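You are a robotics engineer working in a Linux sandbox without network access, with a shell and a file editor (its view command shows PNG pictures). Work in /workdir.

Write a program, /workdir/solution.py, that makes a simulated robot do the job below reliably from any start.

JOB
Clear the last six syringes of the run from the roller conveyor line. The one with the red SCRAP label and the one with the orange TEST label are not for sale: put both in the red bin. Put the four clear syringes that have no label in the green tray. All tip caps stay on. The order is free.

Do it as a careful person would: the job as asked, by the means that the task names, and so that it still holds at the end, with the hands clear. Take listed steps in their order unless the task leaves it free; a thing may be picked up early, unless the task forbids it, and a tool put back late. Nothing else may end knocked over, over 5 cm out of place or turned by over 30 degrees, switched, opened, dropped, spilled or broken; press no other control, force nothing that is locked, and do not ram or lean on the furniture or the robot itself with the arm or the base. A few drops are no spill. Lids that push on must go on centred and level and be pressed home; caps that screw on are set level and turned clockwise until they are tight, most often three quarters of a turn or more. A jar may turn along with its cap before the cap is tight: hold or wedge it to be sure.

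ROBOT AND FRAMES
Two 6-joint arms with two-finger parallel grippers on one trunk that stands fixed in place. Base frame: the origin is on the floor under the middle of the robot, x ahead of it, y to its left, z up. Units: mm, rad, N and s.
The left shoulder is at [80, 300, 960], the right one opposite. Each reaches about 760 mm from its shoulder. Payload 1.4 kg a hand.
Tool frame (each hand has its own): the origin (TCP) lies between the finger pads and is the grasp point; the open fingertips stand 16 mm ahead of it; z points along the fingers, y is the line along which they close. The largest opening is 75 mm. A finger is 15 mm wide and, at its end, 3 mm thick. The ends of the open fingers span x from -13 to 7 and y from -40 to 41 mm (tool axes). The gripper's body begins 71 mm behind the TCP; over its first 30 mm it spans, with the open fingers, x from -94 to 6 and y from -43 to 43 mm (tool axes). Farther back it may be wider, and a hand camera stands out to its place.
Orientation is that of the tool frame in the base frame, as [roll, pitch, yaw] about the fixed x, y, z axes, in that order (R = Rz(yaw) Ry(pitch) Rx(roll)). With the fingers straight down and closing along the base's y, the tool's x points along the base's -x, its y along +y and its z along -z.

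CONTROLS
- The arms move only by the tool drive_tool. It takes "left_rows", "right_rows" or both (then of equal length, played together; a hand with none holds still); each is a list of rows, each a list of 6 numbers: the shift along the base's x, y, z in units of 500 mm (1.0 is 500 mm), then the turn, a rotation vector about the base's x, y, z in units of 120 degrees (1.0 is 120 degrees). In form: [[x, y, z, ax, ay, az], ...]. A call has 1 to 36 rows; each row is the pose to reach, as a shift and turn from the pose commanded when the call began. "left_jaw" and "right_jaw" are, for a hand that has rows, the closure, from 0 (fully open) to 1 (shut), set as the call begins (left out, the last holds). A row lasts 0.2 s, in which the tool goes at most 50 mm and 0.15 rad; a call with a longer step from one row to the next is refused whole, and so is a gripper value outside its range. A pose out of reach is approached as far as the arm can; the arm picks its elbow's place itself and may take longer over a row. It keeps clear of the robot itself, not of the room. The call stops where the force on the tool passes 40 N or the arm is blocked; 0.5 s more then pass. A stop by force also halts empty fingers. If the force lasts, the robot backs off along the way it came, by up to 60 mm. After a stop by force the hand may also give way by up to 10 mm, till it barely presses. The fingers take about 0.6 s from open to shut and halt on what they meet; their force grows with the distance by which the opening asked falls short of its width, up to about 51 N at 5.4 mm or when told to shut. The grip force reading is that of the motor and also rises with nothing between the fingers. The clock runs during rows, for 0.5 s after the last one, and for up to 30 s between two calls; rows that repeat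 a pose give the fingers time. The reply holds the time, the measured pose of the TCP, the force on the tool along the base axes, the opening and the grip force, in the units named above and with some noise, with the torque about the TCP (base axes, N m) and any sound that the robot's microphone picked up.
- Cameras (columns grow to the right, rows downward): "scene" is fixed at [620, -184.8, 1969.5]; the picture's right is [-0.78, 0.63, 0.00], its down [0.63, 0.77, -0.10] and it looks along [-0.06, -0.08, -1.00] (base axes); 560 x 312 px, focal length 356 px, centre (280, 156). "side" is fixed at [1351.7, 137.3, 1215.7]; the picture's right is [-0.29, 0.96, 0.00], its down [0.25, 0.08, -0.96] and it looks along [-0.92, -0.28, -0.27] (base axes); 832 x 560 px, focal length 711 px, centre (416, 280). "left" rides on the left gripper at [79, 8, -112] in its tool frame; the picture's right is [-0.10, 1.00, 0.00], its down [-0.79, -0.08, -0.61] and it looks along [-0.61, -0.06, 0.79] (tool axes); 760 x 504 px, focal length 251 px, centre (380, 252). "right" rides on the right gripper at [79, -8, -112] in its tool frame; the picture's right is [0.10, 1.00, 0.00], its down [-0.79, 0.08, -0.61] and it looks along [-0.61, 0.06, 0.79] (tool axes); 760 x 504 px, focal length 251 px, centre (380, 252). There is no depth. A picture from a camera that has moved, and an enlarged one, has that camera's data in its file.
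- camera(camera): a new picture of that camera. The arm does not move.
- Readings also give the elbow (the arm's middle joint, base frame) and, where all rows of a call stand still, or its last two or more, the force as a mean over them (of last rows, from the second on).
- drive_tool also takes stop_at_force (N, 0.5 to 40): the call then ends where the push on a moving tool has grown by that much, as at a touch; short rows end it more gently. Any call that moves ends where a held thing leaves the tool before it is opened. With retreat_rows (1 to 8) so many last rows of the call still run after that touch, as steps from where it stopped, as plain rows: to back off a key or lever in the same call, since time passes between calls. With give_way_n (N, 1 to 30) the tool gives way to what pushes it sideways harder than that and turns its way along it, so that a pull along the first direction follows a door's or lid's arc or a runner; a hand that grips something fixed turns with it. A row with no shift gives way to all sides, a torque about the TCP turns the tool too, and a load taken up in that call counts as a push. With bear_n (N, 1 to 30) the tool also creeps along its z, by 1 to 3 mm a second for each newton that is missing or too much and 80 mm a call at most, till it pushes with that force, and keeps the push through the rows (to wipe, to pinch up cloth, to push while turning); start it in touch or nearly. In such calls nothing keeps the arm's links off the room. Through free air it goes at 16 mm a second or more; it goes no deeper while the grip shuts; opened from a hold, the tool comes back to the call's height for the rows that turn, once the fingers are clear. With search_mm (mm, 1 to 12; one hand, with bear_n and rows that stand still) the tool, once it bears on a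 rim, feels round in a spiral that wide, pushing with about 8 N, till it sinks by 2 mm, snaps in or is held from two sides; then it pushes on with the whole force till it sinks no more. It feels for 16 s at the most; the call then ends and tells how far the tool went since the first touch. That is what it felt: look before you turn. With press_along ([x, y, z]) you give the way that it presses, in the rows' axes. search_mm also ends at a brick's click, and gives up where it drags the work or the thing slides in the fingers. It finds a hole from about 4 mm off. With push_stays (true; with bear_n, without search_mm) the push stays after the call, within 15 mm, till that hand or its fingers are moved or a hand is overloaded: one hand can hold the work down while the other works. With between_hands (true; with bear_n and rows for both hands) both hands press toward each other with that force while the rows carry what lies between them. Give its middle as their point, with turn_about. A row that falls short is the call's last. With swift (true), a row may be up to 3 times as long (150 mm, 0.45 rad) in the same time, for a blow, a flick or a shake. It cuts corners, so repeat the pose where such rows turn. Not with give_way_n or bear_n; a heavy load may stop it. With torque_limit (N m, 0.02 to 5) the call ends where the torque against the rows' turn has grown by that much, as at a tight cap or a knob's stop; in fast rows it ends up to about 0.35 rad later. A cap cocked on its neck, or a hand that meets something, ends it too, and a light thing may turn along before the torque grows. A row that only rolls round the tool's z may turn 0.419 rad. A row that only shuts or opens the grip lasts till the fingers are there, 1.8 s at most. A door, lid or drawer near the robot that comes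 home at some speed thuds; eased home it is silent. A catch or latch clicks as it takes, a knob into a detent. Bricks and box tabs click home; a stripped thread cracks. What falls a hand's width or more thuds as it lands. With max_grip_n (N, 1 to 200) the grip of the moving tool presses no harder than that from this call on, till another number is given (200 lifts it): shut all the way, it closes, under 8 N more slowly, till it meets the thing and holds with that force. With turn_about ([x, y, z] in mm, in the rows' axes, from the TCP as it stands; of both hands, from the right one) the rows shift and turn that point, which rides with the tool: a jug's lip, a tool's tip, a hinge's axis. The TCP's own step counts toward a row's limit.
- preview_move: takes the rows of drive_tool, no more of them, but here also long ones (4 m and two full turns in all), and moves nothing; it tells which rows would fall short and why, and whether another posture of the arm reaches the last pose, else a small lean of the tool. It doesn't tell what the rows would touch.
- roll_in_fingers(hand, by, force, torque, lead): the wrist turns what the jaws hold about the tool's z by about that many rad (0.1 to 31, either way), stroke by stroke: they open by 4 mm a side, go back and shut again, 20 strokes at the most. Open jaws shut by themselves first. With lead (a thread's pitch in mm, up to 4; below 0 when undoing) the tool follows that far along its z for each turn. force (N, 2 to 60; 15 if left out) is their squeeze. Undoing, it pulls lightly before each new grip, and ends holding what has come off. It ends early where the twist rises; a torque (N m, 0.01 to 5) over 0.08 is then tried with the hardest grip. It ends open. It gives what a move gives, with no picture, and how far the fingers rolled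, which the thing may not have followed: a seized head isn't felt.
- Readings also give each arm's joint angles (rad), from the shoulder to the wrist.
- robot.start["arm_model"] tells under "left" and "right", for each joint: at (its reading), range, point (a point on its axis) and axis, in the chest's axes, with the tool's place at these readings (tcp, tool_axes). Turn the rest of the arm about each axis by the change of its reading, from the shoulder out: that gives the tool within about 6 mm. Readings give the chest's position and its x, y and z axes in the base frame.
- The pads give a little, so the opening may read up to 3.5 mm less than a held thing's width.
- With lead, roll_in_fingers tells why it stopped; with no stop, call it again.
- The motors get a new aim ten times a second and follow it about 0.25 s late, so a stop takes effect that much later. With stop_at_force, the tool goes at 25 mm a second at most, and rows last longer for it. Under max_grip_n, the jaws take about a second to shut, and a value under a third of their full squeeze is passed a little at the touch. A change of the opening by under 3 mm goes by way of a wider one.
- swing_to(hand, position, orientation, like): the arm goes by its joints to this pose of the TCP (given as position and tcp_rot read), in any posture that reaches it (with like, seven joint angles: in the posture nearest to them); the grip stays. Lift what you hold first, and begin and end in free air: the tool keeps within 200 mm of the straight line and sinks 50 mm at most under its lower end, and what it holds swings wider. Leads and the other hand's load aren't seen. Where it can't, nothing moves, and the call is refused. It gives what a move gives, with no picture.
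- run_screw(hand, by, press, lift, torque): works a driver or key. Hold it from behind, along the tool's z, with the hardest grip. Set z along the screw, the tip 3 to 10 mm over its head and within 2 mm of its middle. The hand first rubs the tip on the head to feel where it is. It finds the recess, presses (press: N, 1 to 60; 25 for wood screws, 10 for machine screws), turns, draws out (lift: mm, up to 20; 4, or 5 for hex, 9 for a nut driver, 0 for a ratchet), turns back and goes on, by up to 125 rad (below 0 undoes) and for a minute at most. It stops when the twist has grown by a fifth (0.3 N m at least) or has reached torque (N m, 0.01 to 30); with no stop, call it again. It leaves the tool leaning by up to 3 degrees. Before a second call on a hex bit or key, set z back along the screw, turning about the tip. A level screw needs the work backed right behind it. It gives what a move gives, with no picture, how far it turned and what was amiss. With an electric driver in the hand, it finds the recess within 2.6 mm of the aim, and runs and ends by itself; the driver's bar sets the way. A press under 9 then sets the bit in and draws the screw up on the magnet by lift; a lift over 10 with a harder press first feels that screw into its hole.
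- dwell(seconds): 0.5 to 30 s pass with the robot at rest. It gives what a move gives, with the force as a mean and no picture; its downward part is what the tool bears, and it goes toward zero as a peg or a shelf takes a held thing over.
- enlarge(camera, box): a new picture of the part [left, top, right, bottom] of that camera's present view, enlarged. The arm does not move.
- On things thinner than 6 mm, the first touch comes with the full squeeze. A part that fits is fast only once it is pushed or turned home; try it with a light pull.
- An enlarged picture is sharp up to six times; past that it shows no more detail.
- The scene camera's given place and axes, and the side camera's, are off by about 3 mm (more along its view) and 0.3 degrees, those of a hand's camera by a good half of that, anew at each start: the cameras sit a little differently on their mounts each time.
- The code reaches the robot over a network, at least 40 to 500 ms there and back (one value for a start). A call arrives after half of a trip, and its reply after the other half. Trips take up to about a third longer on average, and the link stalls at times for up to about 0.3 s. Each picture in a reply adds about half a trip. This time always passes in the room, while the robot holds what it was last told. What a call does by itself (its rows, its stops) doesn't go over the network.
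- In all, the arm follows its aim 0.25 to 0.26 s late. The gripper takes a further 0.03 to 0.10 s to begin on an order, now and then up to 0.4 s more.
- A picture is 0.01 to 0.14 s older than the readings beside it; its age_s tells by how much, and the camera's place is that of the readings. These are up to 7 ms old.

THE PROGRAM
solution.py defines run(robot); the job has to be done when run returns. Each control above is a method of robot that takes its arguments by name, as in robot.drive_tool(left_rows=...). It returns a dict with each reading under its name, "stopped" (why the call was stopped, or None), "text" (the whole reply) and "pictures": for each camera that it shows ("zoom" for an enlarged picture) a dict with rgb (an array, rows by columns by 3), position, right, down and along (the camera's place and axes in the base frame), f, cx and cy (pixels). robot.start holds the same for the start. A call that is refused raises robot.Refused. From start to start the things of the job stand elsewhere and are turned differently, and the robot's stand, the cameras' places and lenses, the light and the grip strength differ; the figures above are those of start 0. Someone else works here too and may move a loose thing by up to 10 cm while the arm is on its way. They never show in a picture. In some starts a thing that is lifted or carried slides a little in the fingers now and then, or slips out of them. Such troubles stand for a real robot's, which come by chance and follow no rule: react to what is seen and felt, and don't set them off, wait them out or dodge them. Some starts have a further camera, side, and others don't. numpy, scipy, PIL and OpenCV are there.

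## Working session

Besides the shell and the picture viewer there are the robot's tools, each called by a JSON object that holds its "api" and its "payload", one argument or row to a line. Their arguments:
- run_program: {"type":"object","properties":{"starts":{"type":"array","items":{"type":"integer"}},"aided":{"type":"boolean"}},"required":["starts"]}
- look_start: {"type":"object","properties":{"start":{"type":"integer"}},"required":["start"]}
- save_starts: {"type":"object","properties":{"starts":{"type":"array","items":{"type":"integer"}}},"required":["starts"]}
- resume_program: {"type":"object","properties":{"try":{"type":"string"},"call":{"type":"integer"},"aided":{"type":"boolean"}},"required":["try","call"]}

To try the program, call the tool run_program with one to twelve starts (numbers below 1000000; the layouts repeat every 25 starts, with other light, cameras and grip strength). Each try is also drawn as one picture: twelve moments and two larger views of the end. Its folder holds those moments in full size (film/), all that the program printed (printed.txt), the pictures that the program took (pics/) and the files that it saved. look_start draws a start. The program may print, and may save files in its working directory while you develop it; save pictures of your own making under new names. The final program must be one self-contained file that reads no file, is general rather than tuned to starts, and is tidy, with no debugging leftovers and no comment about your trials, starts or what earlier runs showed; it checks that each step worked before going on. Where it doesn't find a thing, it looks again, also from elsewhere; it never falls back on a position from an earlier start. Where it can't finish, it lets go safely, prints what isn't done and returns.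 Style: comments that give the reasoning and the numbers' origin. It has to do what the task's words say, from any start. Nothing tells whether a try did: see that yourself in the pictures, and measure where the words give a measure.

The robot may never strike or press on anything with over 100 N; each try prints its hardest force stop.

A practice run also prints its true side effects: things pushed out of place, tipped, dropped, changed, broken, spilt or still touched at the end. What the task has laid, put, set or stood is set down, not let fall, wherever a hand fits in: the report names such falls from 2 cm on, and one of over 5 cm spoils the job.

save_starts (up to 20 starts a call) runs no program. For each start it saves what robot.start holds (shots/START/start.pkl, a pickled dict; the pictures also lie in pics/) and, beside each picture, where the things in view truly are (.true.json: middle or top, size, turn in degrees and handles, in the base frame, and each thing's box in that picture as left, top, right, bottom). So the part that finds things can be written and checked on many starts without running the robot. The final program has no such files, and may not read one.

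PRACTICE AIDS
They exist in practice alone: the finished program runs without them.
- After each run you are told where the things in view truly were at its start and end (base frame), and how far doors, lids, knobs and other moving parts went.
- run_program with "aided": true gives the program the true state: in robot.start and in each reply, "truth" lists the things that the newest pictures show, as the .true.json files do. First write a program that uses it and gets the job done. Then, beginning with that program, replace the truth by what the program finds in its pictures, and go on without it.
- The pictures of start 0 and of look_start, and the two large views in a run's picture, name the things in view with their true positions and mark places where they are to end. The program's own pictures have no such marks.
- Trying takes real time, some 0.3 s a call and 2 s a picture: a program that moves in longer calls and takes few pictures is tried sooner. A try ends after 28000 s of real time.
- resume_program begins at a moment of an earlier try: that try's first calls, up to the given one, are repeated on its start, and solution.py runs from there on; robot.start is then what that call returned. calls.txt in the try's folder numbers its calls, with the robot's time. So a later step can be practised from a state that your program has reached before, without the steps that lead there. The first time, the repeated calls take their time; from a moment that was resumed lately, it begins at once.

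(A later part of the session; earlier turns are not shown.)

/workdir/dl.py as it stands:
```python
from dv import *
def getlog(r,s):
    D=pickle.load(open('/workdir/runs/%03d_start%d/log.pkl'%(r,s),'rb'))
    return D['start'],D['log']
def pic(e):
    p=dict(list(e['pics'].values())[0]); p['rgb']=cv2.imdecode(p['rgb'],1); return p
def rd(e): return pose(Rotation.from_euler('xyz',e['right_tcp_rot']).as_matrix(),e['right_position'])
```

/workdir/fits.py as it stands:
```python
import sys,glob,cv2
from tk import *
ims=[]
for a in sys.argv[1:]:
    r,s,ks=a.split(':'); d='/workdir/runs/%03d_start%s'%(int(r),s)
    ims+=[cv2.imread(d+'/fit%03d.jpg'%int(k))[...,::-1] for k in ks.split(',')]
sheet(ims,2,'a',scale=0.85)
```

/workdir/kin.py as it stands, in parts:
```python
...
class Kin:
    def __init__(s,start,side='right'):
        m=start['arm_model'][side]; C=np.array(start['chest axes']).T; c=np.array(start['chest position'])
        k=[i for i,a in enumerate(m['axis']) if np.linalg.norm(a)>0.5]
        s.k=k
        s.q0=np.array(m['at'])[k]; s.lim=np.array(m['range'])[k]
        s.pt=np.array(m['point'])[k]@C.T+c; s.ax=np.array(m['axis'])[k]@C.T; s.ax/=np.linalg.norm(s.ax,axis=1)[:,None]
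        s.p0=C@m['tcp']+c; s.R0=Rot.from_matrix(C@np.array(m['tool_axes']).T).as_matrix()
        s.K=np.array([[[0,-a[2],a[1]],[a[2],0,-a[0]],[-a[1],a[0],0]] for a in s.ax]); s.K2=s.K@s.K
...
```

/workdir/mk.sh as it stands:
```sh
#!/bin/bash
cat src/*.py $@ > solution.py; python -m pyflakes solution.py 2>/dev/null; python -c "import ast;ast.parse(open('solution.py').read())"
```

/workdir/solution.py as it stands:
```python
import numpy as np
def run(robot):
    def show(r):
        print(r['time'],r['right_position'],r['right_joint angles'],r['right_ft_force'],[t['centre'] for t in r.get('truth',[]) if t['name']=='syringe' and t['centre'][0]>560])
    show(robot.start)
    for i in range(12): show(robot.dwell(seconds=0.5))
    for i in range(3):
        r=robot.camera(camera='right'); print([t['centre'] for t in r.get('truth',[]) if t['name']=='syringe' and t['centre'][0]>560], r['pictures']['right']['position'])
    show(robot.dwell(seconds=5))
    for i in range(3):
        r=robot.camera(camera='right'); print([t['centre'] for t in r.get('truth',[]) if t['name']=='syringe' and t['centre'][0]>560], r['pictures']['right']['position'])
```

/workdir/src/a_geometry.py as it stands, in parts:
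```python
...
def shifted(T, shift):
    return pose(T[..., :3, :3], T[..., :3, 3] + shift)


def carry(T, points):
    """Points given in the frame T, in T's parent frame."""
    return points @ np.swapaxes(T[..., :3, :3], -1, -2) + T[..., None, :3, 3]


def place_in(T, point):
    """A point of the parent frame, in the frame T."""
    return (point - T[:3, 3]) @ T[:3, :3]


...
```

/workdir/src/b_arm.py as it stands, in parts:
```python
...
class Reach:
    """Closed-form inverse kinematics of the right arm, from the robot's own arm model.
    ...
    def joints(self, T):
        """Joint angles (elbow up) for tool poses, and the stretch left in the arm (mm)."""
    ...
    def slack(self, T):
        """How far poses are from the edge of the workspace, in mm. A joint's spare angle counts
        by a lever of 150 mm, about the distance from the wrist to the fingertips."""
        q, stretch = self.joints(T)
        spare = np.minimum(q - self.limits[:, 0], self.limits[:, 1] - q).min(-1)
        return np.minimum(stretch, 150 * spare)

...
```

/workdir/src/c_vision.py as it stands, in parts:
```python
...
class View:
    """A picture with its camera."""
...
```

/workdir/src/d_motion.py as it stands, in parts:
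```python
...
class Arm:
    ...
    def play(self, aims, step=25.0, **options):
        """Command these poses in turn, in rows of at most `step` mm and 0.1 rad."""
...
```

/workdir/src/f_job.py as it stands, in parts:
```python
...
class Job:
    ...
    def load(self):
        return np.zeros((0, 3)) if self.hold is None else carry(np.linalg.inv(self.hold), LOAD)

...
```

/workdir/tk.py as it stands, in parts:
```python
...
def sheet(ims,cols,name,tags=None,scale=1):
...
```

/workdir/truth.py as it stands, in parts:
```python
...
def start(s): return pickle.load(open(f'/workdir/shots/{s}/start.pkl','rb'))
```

{"api": "resume_program", "payload": {
  "try": "008_start1",
  "call": 21,
  "aided": true
}}

```text
start 1: the program ran to its end; ended at 61 s after 19 calls; force stops 0; side effects: syringe is still touched; picture: runs/009_start1/film.png
truly, at the start (base frame, mm): syringe middle [521.0, -568.0, 890.0], turned 0.0 degrees; syringe tray middle [636.0, -345.0, 870.0], turned 179.0 degrees; syringe middle [394.0, -567.0, 890.0], turned 0.0 degrees; syringe middle [331.0, -566.0, 890.0], turned 0.0 degrees; syringe middle [267.0, -567.0, 890.0], turned 0.0 degrees; test syringe middle [458.0, -563.0, 890.0], turned 180.0 degrees; reject bin middle [635.0, -175.0, 897.0], turned 90.0 degrees; scrap syringe middle [204.0, -563.0, 890.0], turned 180.0 degrees; syringe plunger middle [204.0, -584.0, 890.0], slid to -0.0 (shut 0.0, open 66.0); tip cap middle [203.0, -497.0, 890.0], turned 180.0 degrees; syringe plunger middle [267.0, -588.0, 890.0], slid to 0.0 (shut 0.0, open 66.0); tip cap middle [267.0, -501.0, 891.0], turned 0.0 degrees; syringe plunger middle [331.0, -587.0, 890.0], slid to 0.0 (shut 0.0, open 66.0); tip cap middle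 [331.0, -500.0, 891.0], turned 0.0 degrees; roller chain middle [346.0, -560.0, 879.0], slid to -0.0 (shut -4.0, open 36.0); syringe plunger middle [394.0, -588.0, 890.0], slid to -0.0 (shut 0.0, open 66.0)
truly, at the end (base frame, mm): syringe middle [603.0, -339.0, 904.0], turned 179.0 degrees; syringe tray middle [636.0, -345.0, 870.0], turned 179.0 degrees; syringe middle [394.0, -567.0, 890.0], turned 0.0 degrees; syringe middle [331.0, -566.0, 890.0], turned 0.0 degrees; syringe middle [267.0, -567.0, 890.0], turned 0.0 degrees; test syringe middle [458.0, -563.0, 890.0], turned 180.0 degrees; reject bin middle [635.0, -175.0, 897.0], turned 90.0 degrees; scrap syringe middle [203.0, -563.0, 890.0], turned -180.0 degrees; syringe plunger middle [603.0, -318.0, 904.0], slid to 0.0 (shut 0.0, open 66.0); tip cap middle [601.0, -405.0, 905.0], turned 179.0 degrees; batch card middle [780.0, -295.0, 860.0], turned 94.0 degrees; tip cap middle [458.0, -497.0, 890.0], turned -180.0 degrees; tip cap middle [394.0, -501.0, 890.0], turned 0.0 degrees; syringe plunger middle [458.0, -584.0, 890.0], slid to 0.0 (shut 0.0, open 66.0); tip cap middle [331.0, -500.0, 891.0], turned 0.0 degrees; syringe plunger middle [394.0, -588.0, 890.0], slid to 0.0 (shut 0.0, open 66.0)
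truly, parts that move: syringe plunger slides from 0 (shut) to 66 (open) mm: -0 at the start, -0 to -0 on the way, 0 at the end; roller chain slides from -4 (shut) to 36 (open) mm: -0 at the start, -0 to -0 on the way, 0 at the end; speed dial turns from 0 (shut) to 100 (open) degrees: 50 at the start, 50 to 50 on the way, 50 at the end; conveyor emergency stop slides from 0 (shut) to 8 (open) mm: 0 at the start, 0 to 0 on the way, 0 at the end
37.1 [606.4, -340.2, 912.9] [-0.225, 1.148, 0.0, 0.398, 1.475, 0.813, -1.806] [3.4, -0.4, -0.1] [[625.0, -345.0, 938.0]]
38.4 [610.5, -340.8, 918.5] [-0.225, 1.141, 0.0, 0.393, 1.461, 0.813, -1.806] [8.8, -3.2, 0.6] [[614.0, -343.0, 921.0]]
39.7 [609.5, -340.8, 916.5] [-0.225, 1.141, 0.0, 0.401, 1.459, 0.813, -1.806] [8.3, -2.7, -0.2] [[603.0, -340.0, 904.0]]
40.9 [609.5, -340.7, 916.6] [-0.225, 1.141, 0.0, 0.401, 1.459, 0.813, -1.806] [7.6, -3.2, 0.1] [[603.0, -340.0, 904.0]]
42.2 [609.5, -340.6, 916.6] [-0.225, 1.14, 0.0, 0.401, 1.459, 0.813, -1.806] [7.8, -3.6, -0.1] [[603.0, -340.0, 904.0]]
43.5 [609.5, -340.6, 916.7] [-0.225, 1.14, 0.0, 0.401, 1.459, 0.813, -1.806] [7.4, -1.7, -0.4] [[603.0, -340.0, 904.0]]
44.7 [609.5, -340.5, 916.7] [-0.225, 1.14, 0.0, 0.401, 1.459, 0.813, -1.806] [6.9, -2.9, -0.5] [[603.0, -340.0, 904.0]]
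46.0 [609.5, -340.5, 916.8] [-0.225, 1.14, 0.0, 0.403, 1.459, 0.813, -1.806] [6.5, -2.1, -0.1] [[603.0, -340.0, 904.0]]
47.3 [609.5, -340.4, 916.9] [-0.225, 1.14, 0.0, 0.403, 1.459, 0.813, -1.806] [7.8, -2.2, -0.5] [[603.0, -340.0, 904.0]]
48.5 [609.4, -340.4, 916.9] [-0.225, 1.14, 0.0, 0.403, 1.459, 0.813, -1.806] [6.7, -2.5, 0.8] [[603.0, -340.0, 904.0]]
49.8 [609.4, -340.4, 917.0] [-0.225, 1.138, 0.0, 0.403, 1.459, 0.813, -1.806] [6.8, -2.8, 0.4] [[603.0, -340.0, 904.0]]
51.0 [609.3, -340.2, 917.1] [-0.225, 1.138, 0.0, 0.403, 1.459, 0.813, -1.806] [6.7, -1.9, 0.6] [[603.0, -340.0, 904.0]]
52.3 [609.3, -340.2, 917.1] [-0.225, 1.138, 0.0, 0.403, 1.459, 0.813, -1.806] [7.1, -2.6, -0.6] [[603.0, -340.0, 904.0]]
[[603.0, -340.0, 904.0]] [ 600.9 -473.4  950.6]
[[603.0, -339.0, 904.0]] [ 600.9 -473.4  950.6]
[[603.0, -339.0, 904.0]] [ 600.9 -473.4  950.6]
59.3 [609.6, -340.0, 917.2] [-0.225, 1.148, 0.0, 0.384, 1.47, 0.813, -1.808] [7.6, -2.6, 0.5] [[603.0, -339.0, 904.0]]
[[603.0, -339.0, 904.0]] [ 601.3 -473.3  950.6]
[[603.0, -339.0, 904.0]] [ 601.3 -473.2  950.6]
[[603.0, -339.0, 904.0]] [ 601.3 -473.2  950.6]
```

```bash
cd /workdir; cat > held.py <<'EOF'
from dl import *
st,L=getlog(int(sys.argv[1]),int(sys.argv[2])); cam=np.linalg.inv(rd(st))@View(st['pictures']['right']).camera; r=Reach(st); w=75; ref=None
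for e in L[int(sys.argv[3]):int(sys.argv[4])]:
    if e['name']=='drive_tool': T=rd(e); w=e['right_width']; t=e['time']
    elif 'right' in e['pics']: T=View(pic(e)).camera@np.linalg.inv(cam)
    else: continue
    if w>20: ref=None; continue
    S=[np.array(t['centre']) for t in e['truth'] if t['name'].endswith('syringe')]
    if not S: continue
    S=min(S,key=lambda s:np.linalg.norm(s-T[:3,3]))
    if ref is None: ref=place_in(T,S); print('--')
    print(e['n'],e['name'][:3],t,T[:3,3].round(),'d',(S-carry(T,ref[None])[0]).round(),r.joints(T)[0][1:4].round(2),'slack %.0f'%r.slack(T))
EOF
python held.py 8 1 0 30; python held.py 8 23 0 62
```

```text
--
16 dri 23.9 [ 531. -566.  903.] d [0. 0. 0.] [1.13 0.43 1.35] slack 2
17 dri 26.3 [ 520. -563.  939.] d [ -6.   2. -15.] [0.92 0.69 1.23] slack 13
18 cam 26.3 [ 519. -563.  937.] d [-1.  0. -7.] [0.92 0.71 1.23] slack 14
19 dri 28.3 [ 573. -564.  962.] d [ 4. -4. 11.] [0.85 0.83 0.91] slack 22
20 dri 33.1 [ 595. -442.  954.] d [-5.  4.  9.] [0.72 1.04 0.75] slack 41
21 dri 37.1 [ 606. -340.  913.] d [ 6. -8. 35.] [1.16 0.38 1.49] slack 1
22 cam 37.1 [ 606. -340.  908.] d [ 8. -9. 43.] [1.15 0.4  1.47] slack 2
23 cam 37.1 [ 610. -341.  918.] d [ 2. -7. 31.] [1.13 0.41 1.45] slack 2
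--
15 dri 27.6 [ 568. -556.  914.] d [0. 0. 0.] [0.89 0.93 0.85] slack 31
16 dri 29.6 [ 570. -555.  962.] d [-1. -1.  1.] [0.93 0.67 1.08] slack 12
17 cam 29.6 [ 571. -555.  962.] d [-1. -2.  0.] [0.93 0.67 1.08] slack 12
18 dri 33.8 [ 608. -348.  957.] d [ 0. -5.  2.] [0.85 0.83 1.06] slack 23
19 cam 33.8 [ 609. -347.  957.] d [-0. -6.  2.] [0.85 0.83 1.06] slack 22
20 dri 36.3 [ 608. -342.  954.] d [ 0. -6.  2.] [0.86 0.81 1.08] slack 21
21 dri 38.1 [ 609. -339.  931.] d [ 0. -6.  2.] [0.88 0.88 1.02] slack 26
22 dri 39.8 [ 607. -339.  903.] d [ 0. -6.  2.] [0.88 0.99 0.91] slack 36
23 dri 41.1 [ 610. -339.  905.] d [-0. -5.  1.] [0.87 1.   0.89] slack 37
24 cam 41.1 [ 611. -339.  906.] d [-1. -5.  1.] [0.87 0.99 0.9 ] slack 36
--
37 dri 69.0 [ 503. -582.  912.] d [0. 0. 0.] [0.91 0.83 1.3 ] slack 11
38 dri 71.2 [ 504. -581.  950.] d [-1. -1. -1.] [0.95 0.59 1.49] slack 7
39 cam 71.2 [ 504. -581.  950.] d [-1. -0. -1.] [0.96 0.58 1.5 ] slack 6
40 dri 74.2 [ 568. -577.  957.] d [-2. -3. -1.] [0.93 0.68 1.17] slack 13
41 dri 79.5 [ 606. -401.  953.] d [-8. -0. -5.] [0.9  0.68 1.06] slack 12
42 dri 84.5 [ 650. -214.  991.] d [-6.  3. -1.] [0.92 0.68 0.86] slack 12
43 dri 87.9 [ 676. -101.  973.] d [-1.  5. -4.] [0.88 0.85 0.68] slack 24
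44 cam 87.9 [ 676. -101.  973.] d [-1.  5. -4.] [0.88 0.85 0.68] slack 24
45 dri 90.8 [683. -91. 971.] d [-1.  6. -5.] [0.84 0.98 0.5 ] slack 28
46 dri 92.4 [681. -90. 955.] d [-1.  3. -5.] [0.82 1.11 0.37] slack 28
47 dri 94.0 [682. -89. 948.] d [-0.  3. -4.] [0.83 1.14 0.31] slack 28
48 dri 95.8 [683. -88. 932.] d [-1.  4. -4.] [0.84 1.19 0.25] slack 28
49 dri 97.7 [687. -87. 921.] d [-0.  4. -3.] [0.86 1.2  0.2 ] slack 28
50 dri 99.5 [685. -89. 896.] d [-0.  4. -2.] [0.89 1.23 0.16] slack 27
51 cam 99.5 [685. -89. 897.] d [-0.  5. -3.] [0.89 1.23 0.16] slack 28
```

```bash
cd /workdir; cat > e4.py <<'EOF'
def note(*a): pass
def run(robot):
    class A(Arm):
        def __init__(s,robot):
            s.robot=robot; s.reach=Reach(ST); s.shift,s.twist=np.zeros(3),np.eye(3); s.note(robot.drive_tool(right_rows=[[0]*6]*10)); s.aim=s.reading
        def note(s,r):
            Arm.note(s,r); s.r=r
    a=A(robot); ref=[None]
    def show(tag=''):
        S=[np.array(t['centre']) for t in a.r['truth'] if t['name'].endswith('syringe')]; T=a.reading
        S=min(S,key=lambda s:np.linalg.norm(s-T[:3,3]))
        if ref[0] is None: ref[0]=place_in(T,S)
        return '%s'%(S-carry(T,ref[0][None])[0]).round().astype(int)
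    def watch(tag):
        out=[show()]; q=a.reach.joints(a.reading)[0][1:4].round(2)
        for i in range(4): a.play([a.aim]); out.append(show())
        print(tag,q,'sl %.0f'%a.reach.slack(a.reading),*out)
    watch('start'); T0=a.reading.copy()
    for name,d,step in (('in',[-120,0,0],25),('up',[-120,0,60],25),('down',[-120,0,0],25),('out',[-40,0,0],25),('out2',[0,0,0],25),('out3',[12,0,0],25),('in',[-120,0,0],25),('out3 slow',[12,0,0],8),('in slow',[-120,0,0],8),('far in',[-250,0,0],25),('up',[-250,0,60],25),('down',[-250,0,0],25)):
        a.play([shifted(T0,np.array(d,float))],step=step); watch(name)
EOF
python - <<'EOF'
import pickle
st=pickle.load(open('/workdir/shots/1/start.pkl','rb'))
import numpy as np
def cl(x):
    if isinstance(x,dict): return {k:cl(v) for k,v in x.items()}
    if isinstance(x,np.ndarray): return x.tolist()
    return x
open('/workdir/e4s.py','w').write('\nST='+repr(cl({k:st[k] for k in ('arm_model','chest axes','chest position')}))+'\n')
EOF
./mk.sh e4s.py e4.py
```

```text
(no output)
```

{"api": "resume_program", "payload": {
  "try": "008_start1",
  "call": 18,
  "aided": true
}}

```text
start 1: the program ran to its end; ended at 104 s after 65 calls; force stops 0; side effects: syringe is still touched; picture: runs/010_start1/film.png
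truly, at the start (base frame, mm): syringe middle [521.0, -568.0, 890.0], turned 0.0 degrees; syringe tray middle [636.0, -345.0, 870.0], turned 179.0 degrees; syringe middle [394.0, -567.0, 890.0], turned 0.0 degrees; syringe middle [331.0, -566.0, 890.0], turned 0.0 degrees; syringe middle [267.0, -567.0, 890.0], turned 0.0 degrees; test syringe middle [458.0, -563.0, 890.0], turned 180.0 degrees; reject bin middle [635.0, -175.0, 897.0], turned 90.0 degrees; scrap syringe middle [204.0, -563.0, 890.0], turned 180.0 degrees; syringe plunger middle [204.0, -584.0, 890.0], slid to -0.0 (shut 0.0, open 66.0); tip cap middle [203.0, -497.0, 890.0], turned 180.0 degrees; syringe plunger middle [267.0, -588.0, 890.0], slid to 0.0 (shut 0.0, open 66.0); tip cap middle [267.0, -501.0, 891.0], turned 0.0 degrees; syringe plunger middle [331.0, -587.0, 890.0], slid to 0.0 (shut 0.0, open 66.0); tip cap middle [331.0, -500.0, 891.0], turned 0.0 degrees; roller chain middle [346.0, -560.0, 879.0], slid to -0.0 (shut -4.0, open 36.0); syringe plunger middle [394.0, -588.0, 890.0], slid to -0.0 (shut 0.0, open 66.0)
truly, at the end (base frame, mm): syringe middle [266.0, -580.0, 952.0], turned 4.0 degrees; syringe tray middle [636.0, -345.0, 870.0], turned 179.0 degrees; syringe middle [362.0, -573.0, 891.0], turned 0.0 degrees; syringe middle [330.0, -566.0, 890.0], turned 0.0 degrees; syringe middle [267.0, -567.0, 890.0], turned 0.0 degrees; test syringe middle [457.0, -566.0, 890.0], turned 0.0 degrees; reject bin middle [635.0, -175.0, 897.0], turned 90.0 degrees; scrap syringe middle [203.0, -563.0, 890.0], turned -180.0 degrees; syringe plunger middle [266.0, -601.0, 954.0], slid to -0.0 (shut 0.0, open 66.0); tip cap middle [265.0, -514.0, 947.0], turned 4.0 degrees; syringe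 plunger middle [267.0, -588.0, 890.0], slid to 0.0 (shut 0.0, open 66.0); syringe plunger middle [203.0, -584.0, 890.0], slid to 0.0 (shut 0.0, open 66.0); syringe plunger middle [330.0, -587.0, 890.0], slid to 0.0 (shut 0.0, open 66.0); tip cap middle [267.0, -501.0, 890.0], turned 0.0 degrees; roller chain middle [346.0, -560.0, 879.0], slid to 0.0 (shut -4.0, open 36.0); syringe plunger middle [362.0, -594.0, 891.0], slid to 0.0 (shut 0.0, open 66.0)
truly, parts that move: syringe plunger slides from 0 (shut) to 66 (open) mm: -0 at the start, -0 to -0 on the way, 0 at the end; roller chain slides from -4 (shut) to 36 (open) mm: -0 at the start, -0 to -0 on the way, 0 at the end
start [0.92 0.69 1.23] sl 13 [0 0 0] [0 0 0] [0 0 0] [ 0  0 -1] [ 0  0 -1]
in [0.36 1.6  0.81] sl 110 [-7  2 -8] [ 0 -3  2] [ 0 -3  2] [ 0 -3  2] [ 0 -3  2]
up [0.35 1.36 1.04] sl 75 [ 1 -3  2] [ 1 -3  2] [ 1 -3  2] [ 1 -3  3] [ 1 -3  2]
down [0.35 1.57 0.82] sl 108 [ 0 -3  3] [ 0 -3  3] [ 0 -3  2] [ 0 -3  2] [ 0 -3  2]
out [0.67 1.09 1.03] sl 46 [-1 -3  2] [-1 -3  2] [-1 -3  2] [-1 -3  2] [-1 -3  2]
out2 [0.92 0.65 1.26] sl 11 [ 9 -6 19] [-1 -2  0] [-1 -2  0] [-1 -2  0] [-1 -2  0]
out3 [1.1  0.33 1.43] sl 0 [14 -8 25] [14 -9 37] [-2 -1  5] [-6  1 -4] [-6  1 -4]
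in [0.31 1.56 0.71] sl 110 [-56  31 -68] [-52  28 -71] [-30  15 -38] [-6  1 -6] [ 1 -3  3]
out3 slow [1.1  0.31 1.43] sl 1 [16 -9 31] [ 21 -11  56] [ 7 -5 25] [-9  2 -4] [-9  2 -4]
in slow [0.36 1.59 0.8 ] sl 111 [-25  12 -29] [ 0 -3  2] [ 0 -3  3] [ 0 -3  3] [ 0 -3  3]
far in [-0.06  2.07  0.62] sl 137 [-3 -7  4] [-3 -7  4] [-3 -7  4] [-3 -7  4] [-3 -7  4]
up [-0.08  1.87  0.85] sl 103 [-4 -7  3] [-4 -8  4] [-4 -8  4] [-4 -8  4] [-4 -8  4]
down [-0.08  2.07  0.62] sl 137 [-3 -6  4] [-3 -6  4] [-3 -6  4] [-3 -6  4] [-3 -6  4]
```

```bash
cd /workdir; cat > mosaic.py <<'EOF'
from dl import *
def zooms(L):
    G=[];cur=[]
    for e in L:
        if e['name']=='enlarge' and e['kw']['camera']=='scene': cur.append(e)
        elif cur: G.append(cur);cur=[]
    return G+[cur]*bool(cur)
def mosaic(G):
    P=[pic(e) for e in G]; cx=max(p['cx'] for p in P); cy=max(p['cy'] for p in P)
    o=[(int(round(cx-p['cx'])),int(round(cy-p['cy']))) for p in P]; h,w=P[0]['rgb'].shape[:2]
    M=np.zeros((max(y for x,y in o)+h,max(x for x,y in o)+w,3),np.uint8)
    for p,(x,y) in zip(P,o): M[y:y+h,x:x+w]=p['rgb']
    return dict(P[0],rgb=M,cx=cx,cy=cy)
if __name__=='__main__':
    ims=[]
    for a in sys.argv[1:]:
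        r,s,k=map(int,a.split(':')); G=zooms(getlog(r,s)[1])[k]; ims.append(mosaic(G)['rgb']); print([(e['kw']['box'],pic(e)['rgb'].shape,pic(e)['f'],pic(e)['cx'],pic(e)['cy']) for e in G[:2]],len(G))
    sheet(ims,2,'a',scale=0.8)
EOF
python mosaic.py 8:23:0 8:23:-1 8:4:0 8:4:-1
```

```text
[([184, 50, 352, 144], (312, 560, 3), 1121.0, 319.8, 351.8), ([184, 144, 352, 238], (312, 560, 3), 1121.0, 319.8, 39.8)] 3
[([184, 50, 352, 144], (312, 560, 3), 1121.0, 319.8, 351.8), ([184, 144, 352, 238], (312, 560, 3), 1121.0, 319.8, 39.8)] 3
[([187, 37, 355, 131], (312, 560, 3), 1179.3, 309.9, 395.0), ([187, 131, 355, 225], (312, 560, 3), 1179.3, 309.9, 83.0)] 3
[([187, 37, 355, 131], (312, 560, 3), 1179.3, 309.9, 395.0), ([187, 131, 355, 225], (312, 560, 3), 1179.3, 309.9, 83.0)] 3
```

View /workdir/view/a.png

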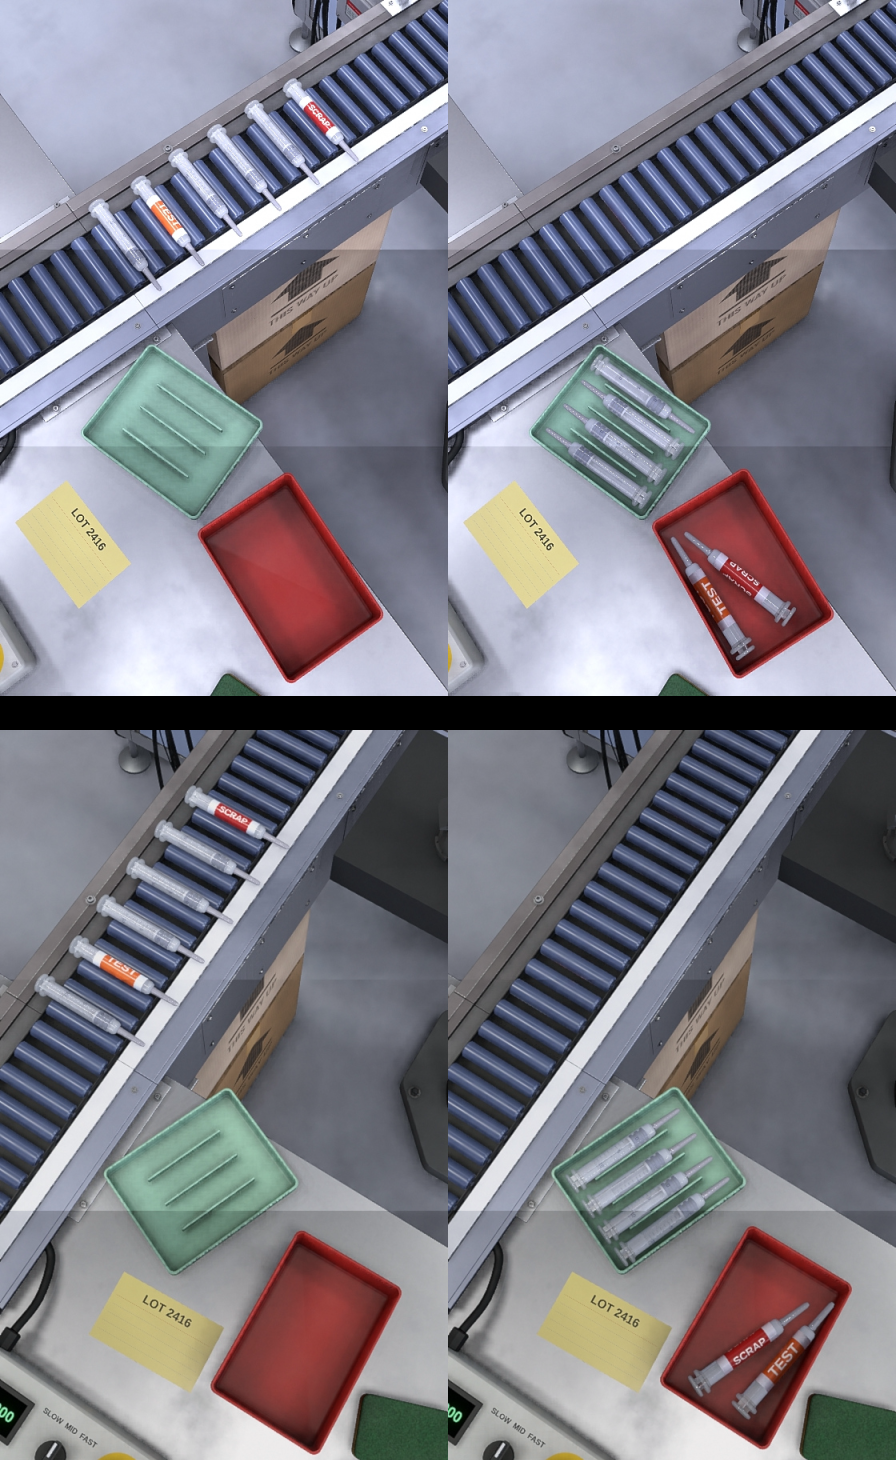

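```bash
cd /workdir; cat > nudge.py <<'EOF'
import pickle,glob,sys,numpy as np
for d in sorted(sum((glob.glob('/workdir/runs/%03d_*'%int(a)) for a in sys.argv[1:]),[])):
    try: L=pickle.load(open(d+'/log.pkl','rb'))['log']
    except Exception: continue
    last={}; prev=None; out=[]
    for e in L:
        for t in e.get('truth') or []:
            if t['name'] in('reject bin','syringe tray','sponge'):
                c=np.array(t['centre']+[t.get('yaw',0)]); l=last.setdefault(t['name'],c)
                if abs(c-l).max()>1.5: out.append('  %s call %d t%s %s rows%s jaw%s'%(t['name'],e['n'],e.get('time'),c-l,len(e['kw'].get('right_rows',[])),e['kw'].get('right_jaw'))); last[t['name']]=c
    print(d[-13:],*out,sep='\n')
EOF
python nudge.py 7 8; grep -n "release\|down\|seen" runs/008_start4/notes.txt runs/008_start23/notes.txt | cut -d: -f3-
```

```text
s/007_start14
  syringe tray call 102 t156.6 [-3.  0.  0.  0.] rows5 jawNone
ns/008_start0
ns/008_start1
ns/008_start2
  syringe tray call 78 t135.0 [0. 2. 0. 0.] rows5 jaw0.64
s/008_start23
  reject bin call 50 t99.5 [-3.  0.  0. -3.] rows4 jawNone
  reject bin call 53 t105.5 [-3. -1.  0.  0.] rows10 jawNone
ns/008_start3
  syringe tray call 29 t43.2 [0. 2. 0. 0.] rows5 jaw0.64
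ns/008_start4
  reject bin call 47 t65.9 [-2.  0.  0. -1.] rows4 jawNone
  reject bin call 50 t70.2 [-3. -1.  0.  0.] rows8 jawNone
 28.1 release 6 [0.  0.  5.2] [-19. -39.   0.]
 32.9 down [0.5 0.2 1.2]
 32.9 seen [ 2.4 -0.2  1.2]
 58.6 release 12 [0.  0.  6.7] [-27. -47. -30.]
 65.9 down [-0.5  0.3 -2.4]
 65.9 seen [ 0.5  1.3 -2. ]
 95.4 release 7 [0. 0. 6.] [-16. -32.  -0.]
100.3 down [-0.1  0.7 -0.6]
100.3 seen [ 1.3  1.2 -1. ]
125.5 release 9 [0.  0.  8.7] [-22. -39.  -6.]
130.2 down [ 0.   0.3 -0.4]
130.2 seen [0.9 1.4 0. ]
159.5 release 9 [0.  0.  8.5] [-13. -32.   6.]
164.2 down [0.6 0.2 0.8]
164.2 seen [-0.1  1.7  1. ]
194.2 release 42 [ 0.   0.  18.8] [-41. -41. -30.]
202.0 down [0.7 0.4 3.8]
202.0 seen [0.8 0.1 3.4]
 33.8 release 12 [0.  0.  9.6] [-67. -46.  -7.]
 41.1 down [ 0.7  0.9 -0.8]
 41.1 seen [ 1.6 -0.1 -1.5]
 87.9 release 11 [ 0.  -0.   5.1] [-111.    3.  -48.]
 99.5 down [2.9 0.8 0.6]
 99.5 seen [4.  2.  1.6]
141.1 release 16 [ 0.   0.  13.3] [111.  -9.  24.]
146.4 down [ 1.6 -0.1  3.9]
146.4 seen [ 1.4 -0.2  3.1]
191.8 release 15 [ 0.   0.  12.8] [108.  -2.  36.]
197.1 down [ 1.  -0.4  1.7]
197.1 seen [ 1.  -0.   1.9]
244.4 release 15 [ 0.  0. 13.] [110.  -1.  30.]
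251.2 down [-0.9 -0.2  3.5]
251.2 seen [-1.5 -1.3  4. ]
305.6 release 65 [ 0.  -0.  28.8] [ 94. -28.  36.]
314.6 down [-0.1 -0.2  2.5]
314.6 seen [-2.1  3.   1.6]
```

```bash
cd /workdir; for s in 2 3 4 23; do grep "sight_box" runs/008_start$s/notes.txt | awk '{printf "%s:%s ",$3,$5}'; echo; done; python fits.py 8:4:16,18 8:23:16,58 8:2:56 8:3:58
```

```text
6:0.88 8:0.86 10:0.85 16:0.86 18:0.79 20:0.84 26:0.93 28:0.92 30:0.89 36:0.90 38:0.82 40:0.91 46:0.90 48:0.93 50:0.92 56:0.85 58:0.50 60:0.80 
6:0.91 8:0.87 10:0.87 16:0.92 18:0.52 20:0.90 26:0.92 28:0.91 30:0.92 36:0.85 38:0.79 40:0.89 46:0.84 48:0.85 50:0.84 56:0.91 58:0.63 60:0.92 
6:0.83 8:0.75 10:0.81 16:0.74 18:0.59 20:0.76 26:0.82 28:0.86 30:0.81 36:0.70 38:0.60 40:0.74 46:0.76 48:0.77 50:0.81 56:0.78 58:0.48 60:0.78 
6:0.96 8:0.81 10:0.96 16:0.90 18:0.72 20:0.87 26:0.80 28:0.84 30:0.87 36:0.92 38:0.91 40:0.94 46:0.90 48:0.86 50:0.89 56:0.83 58:0.92 60:0.87 
```

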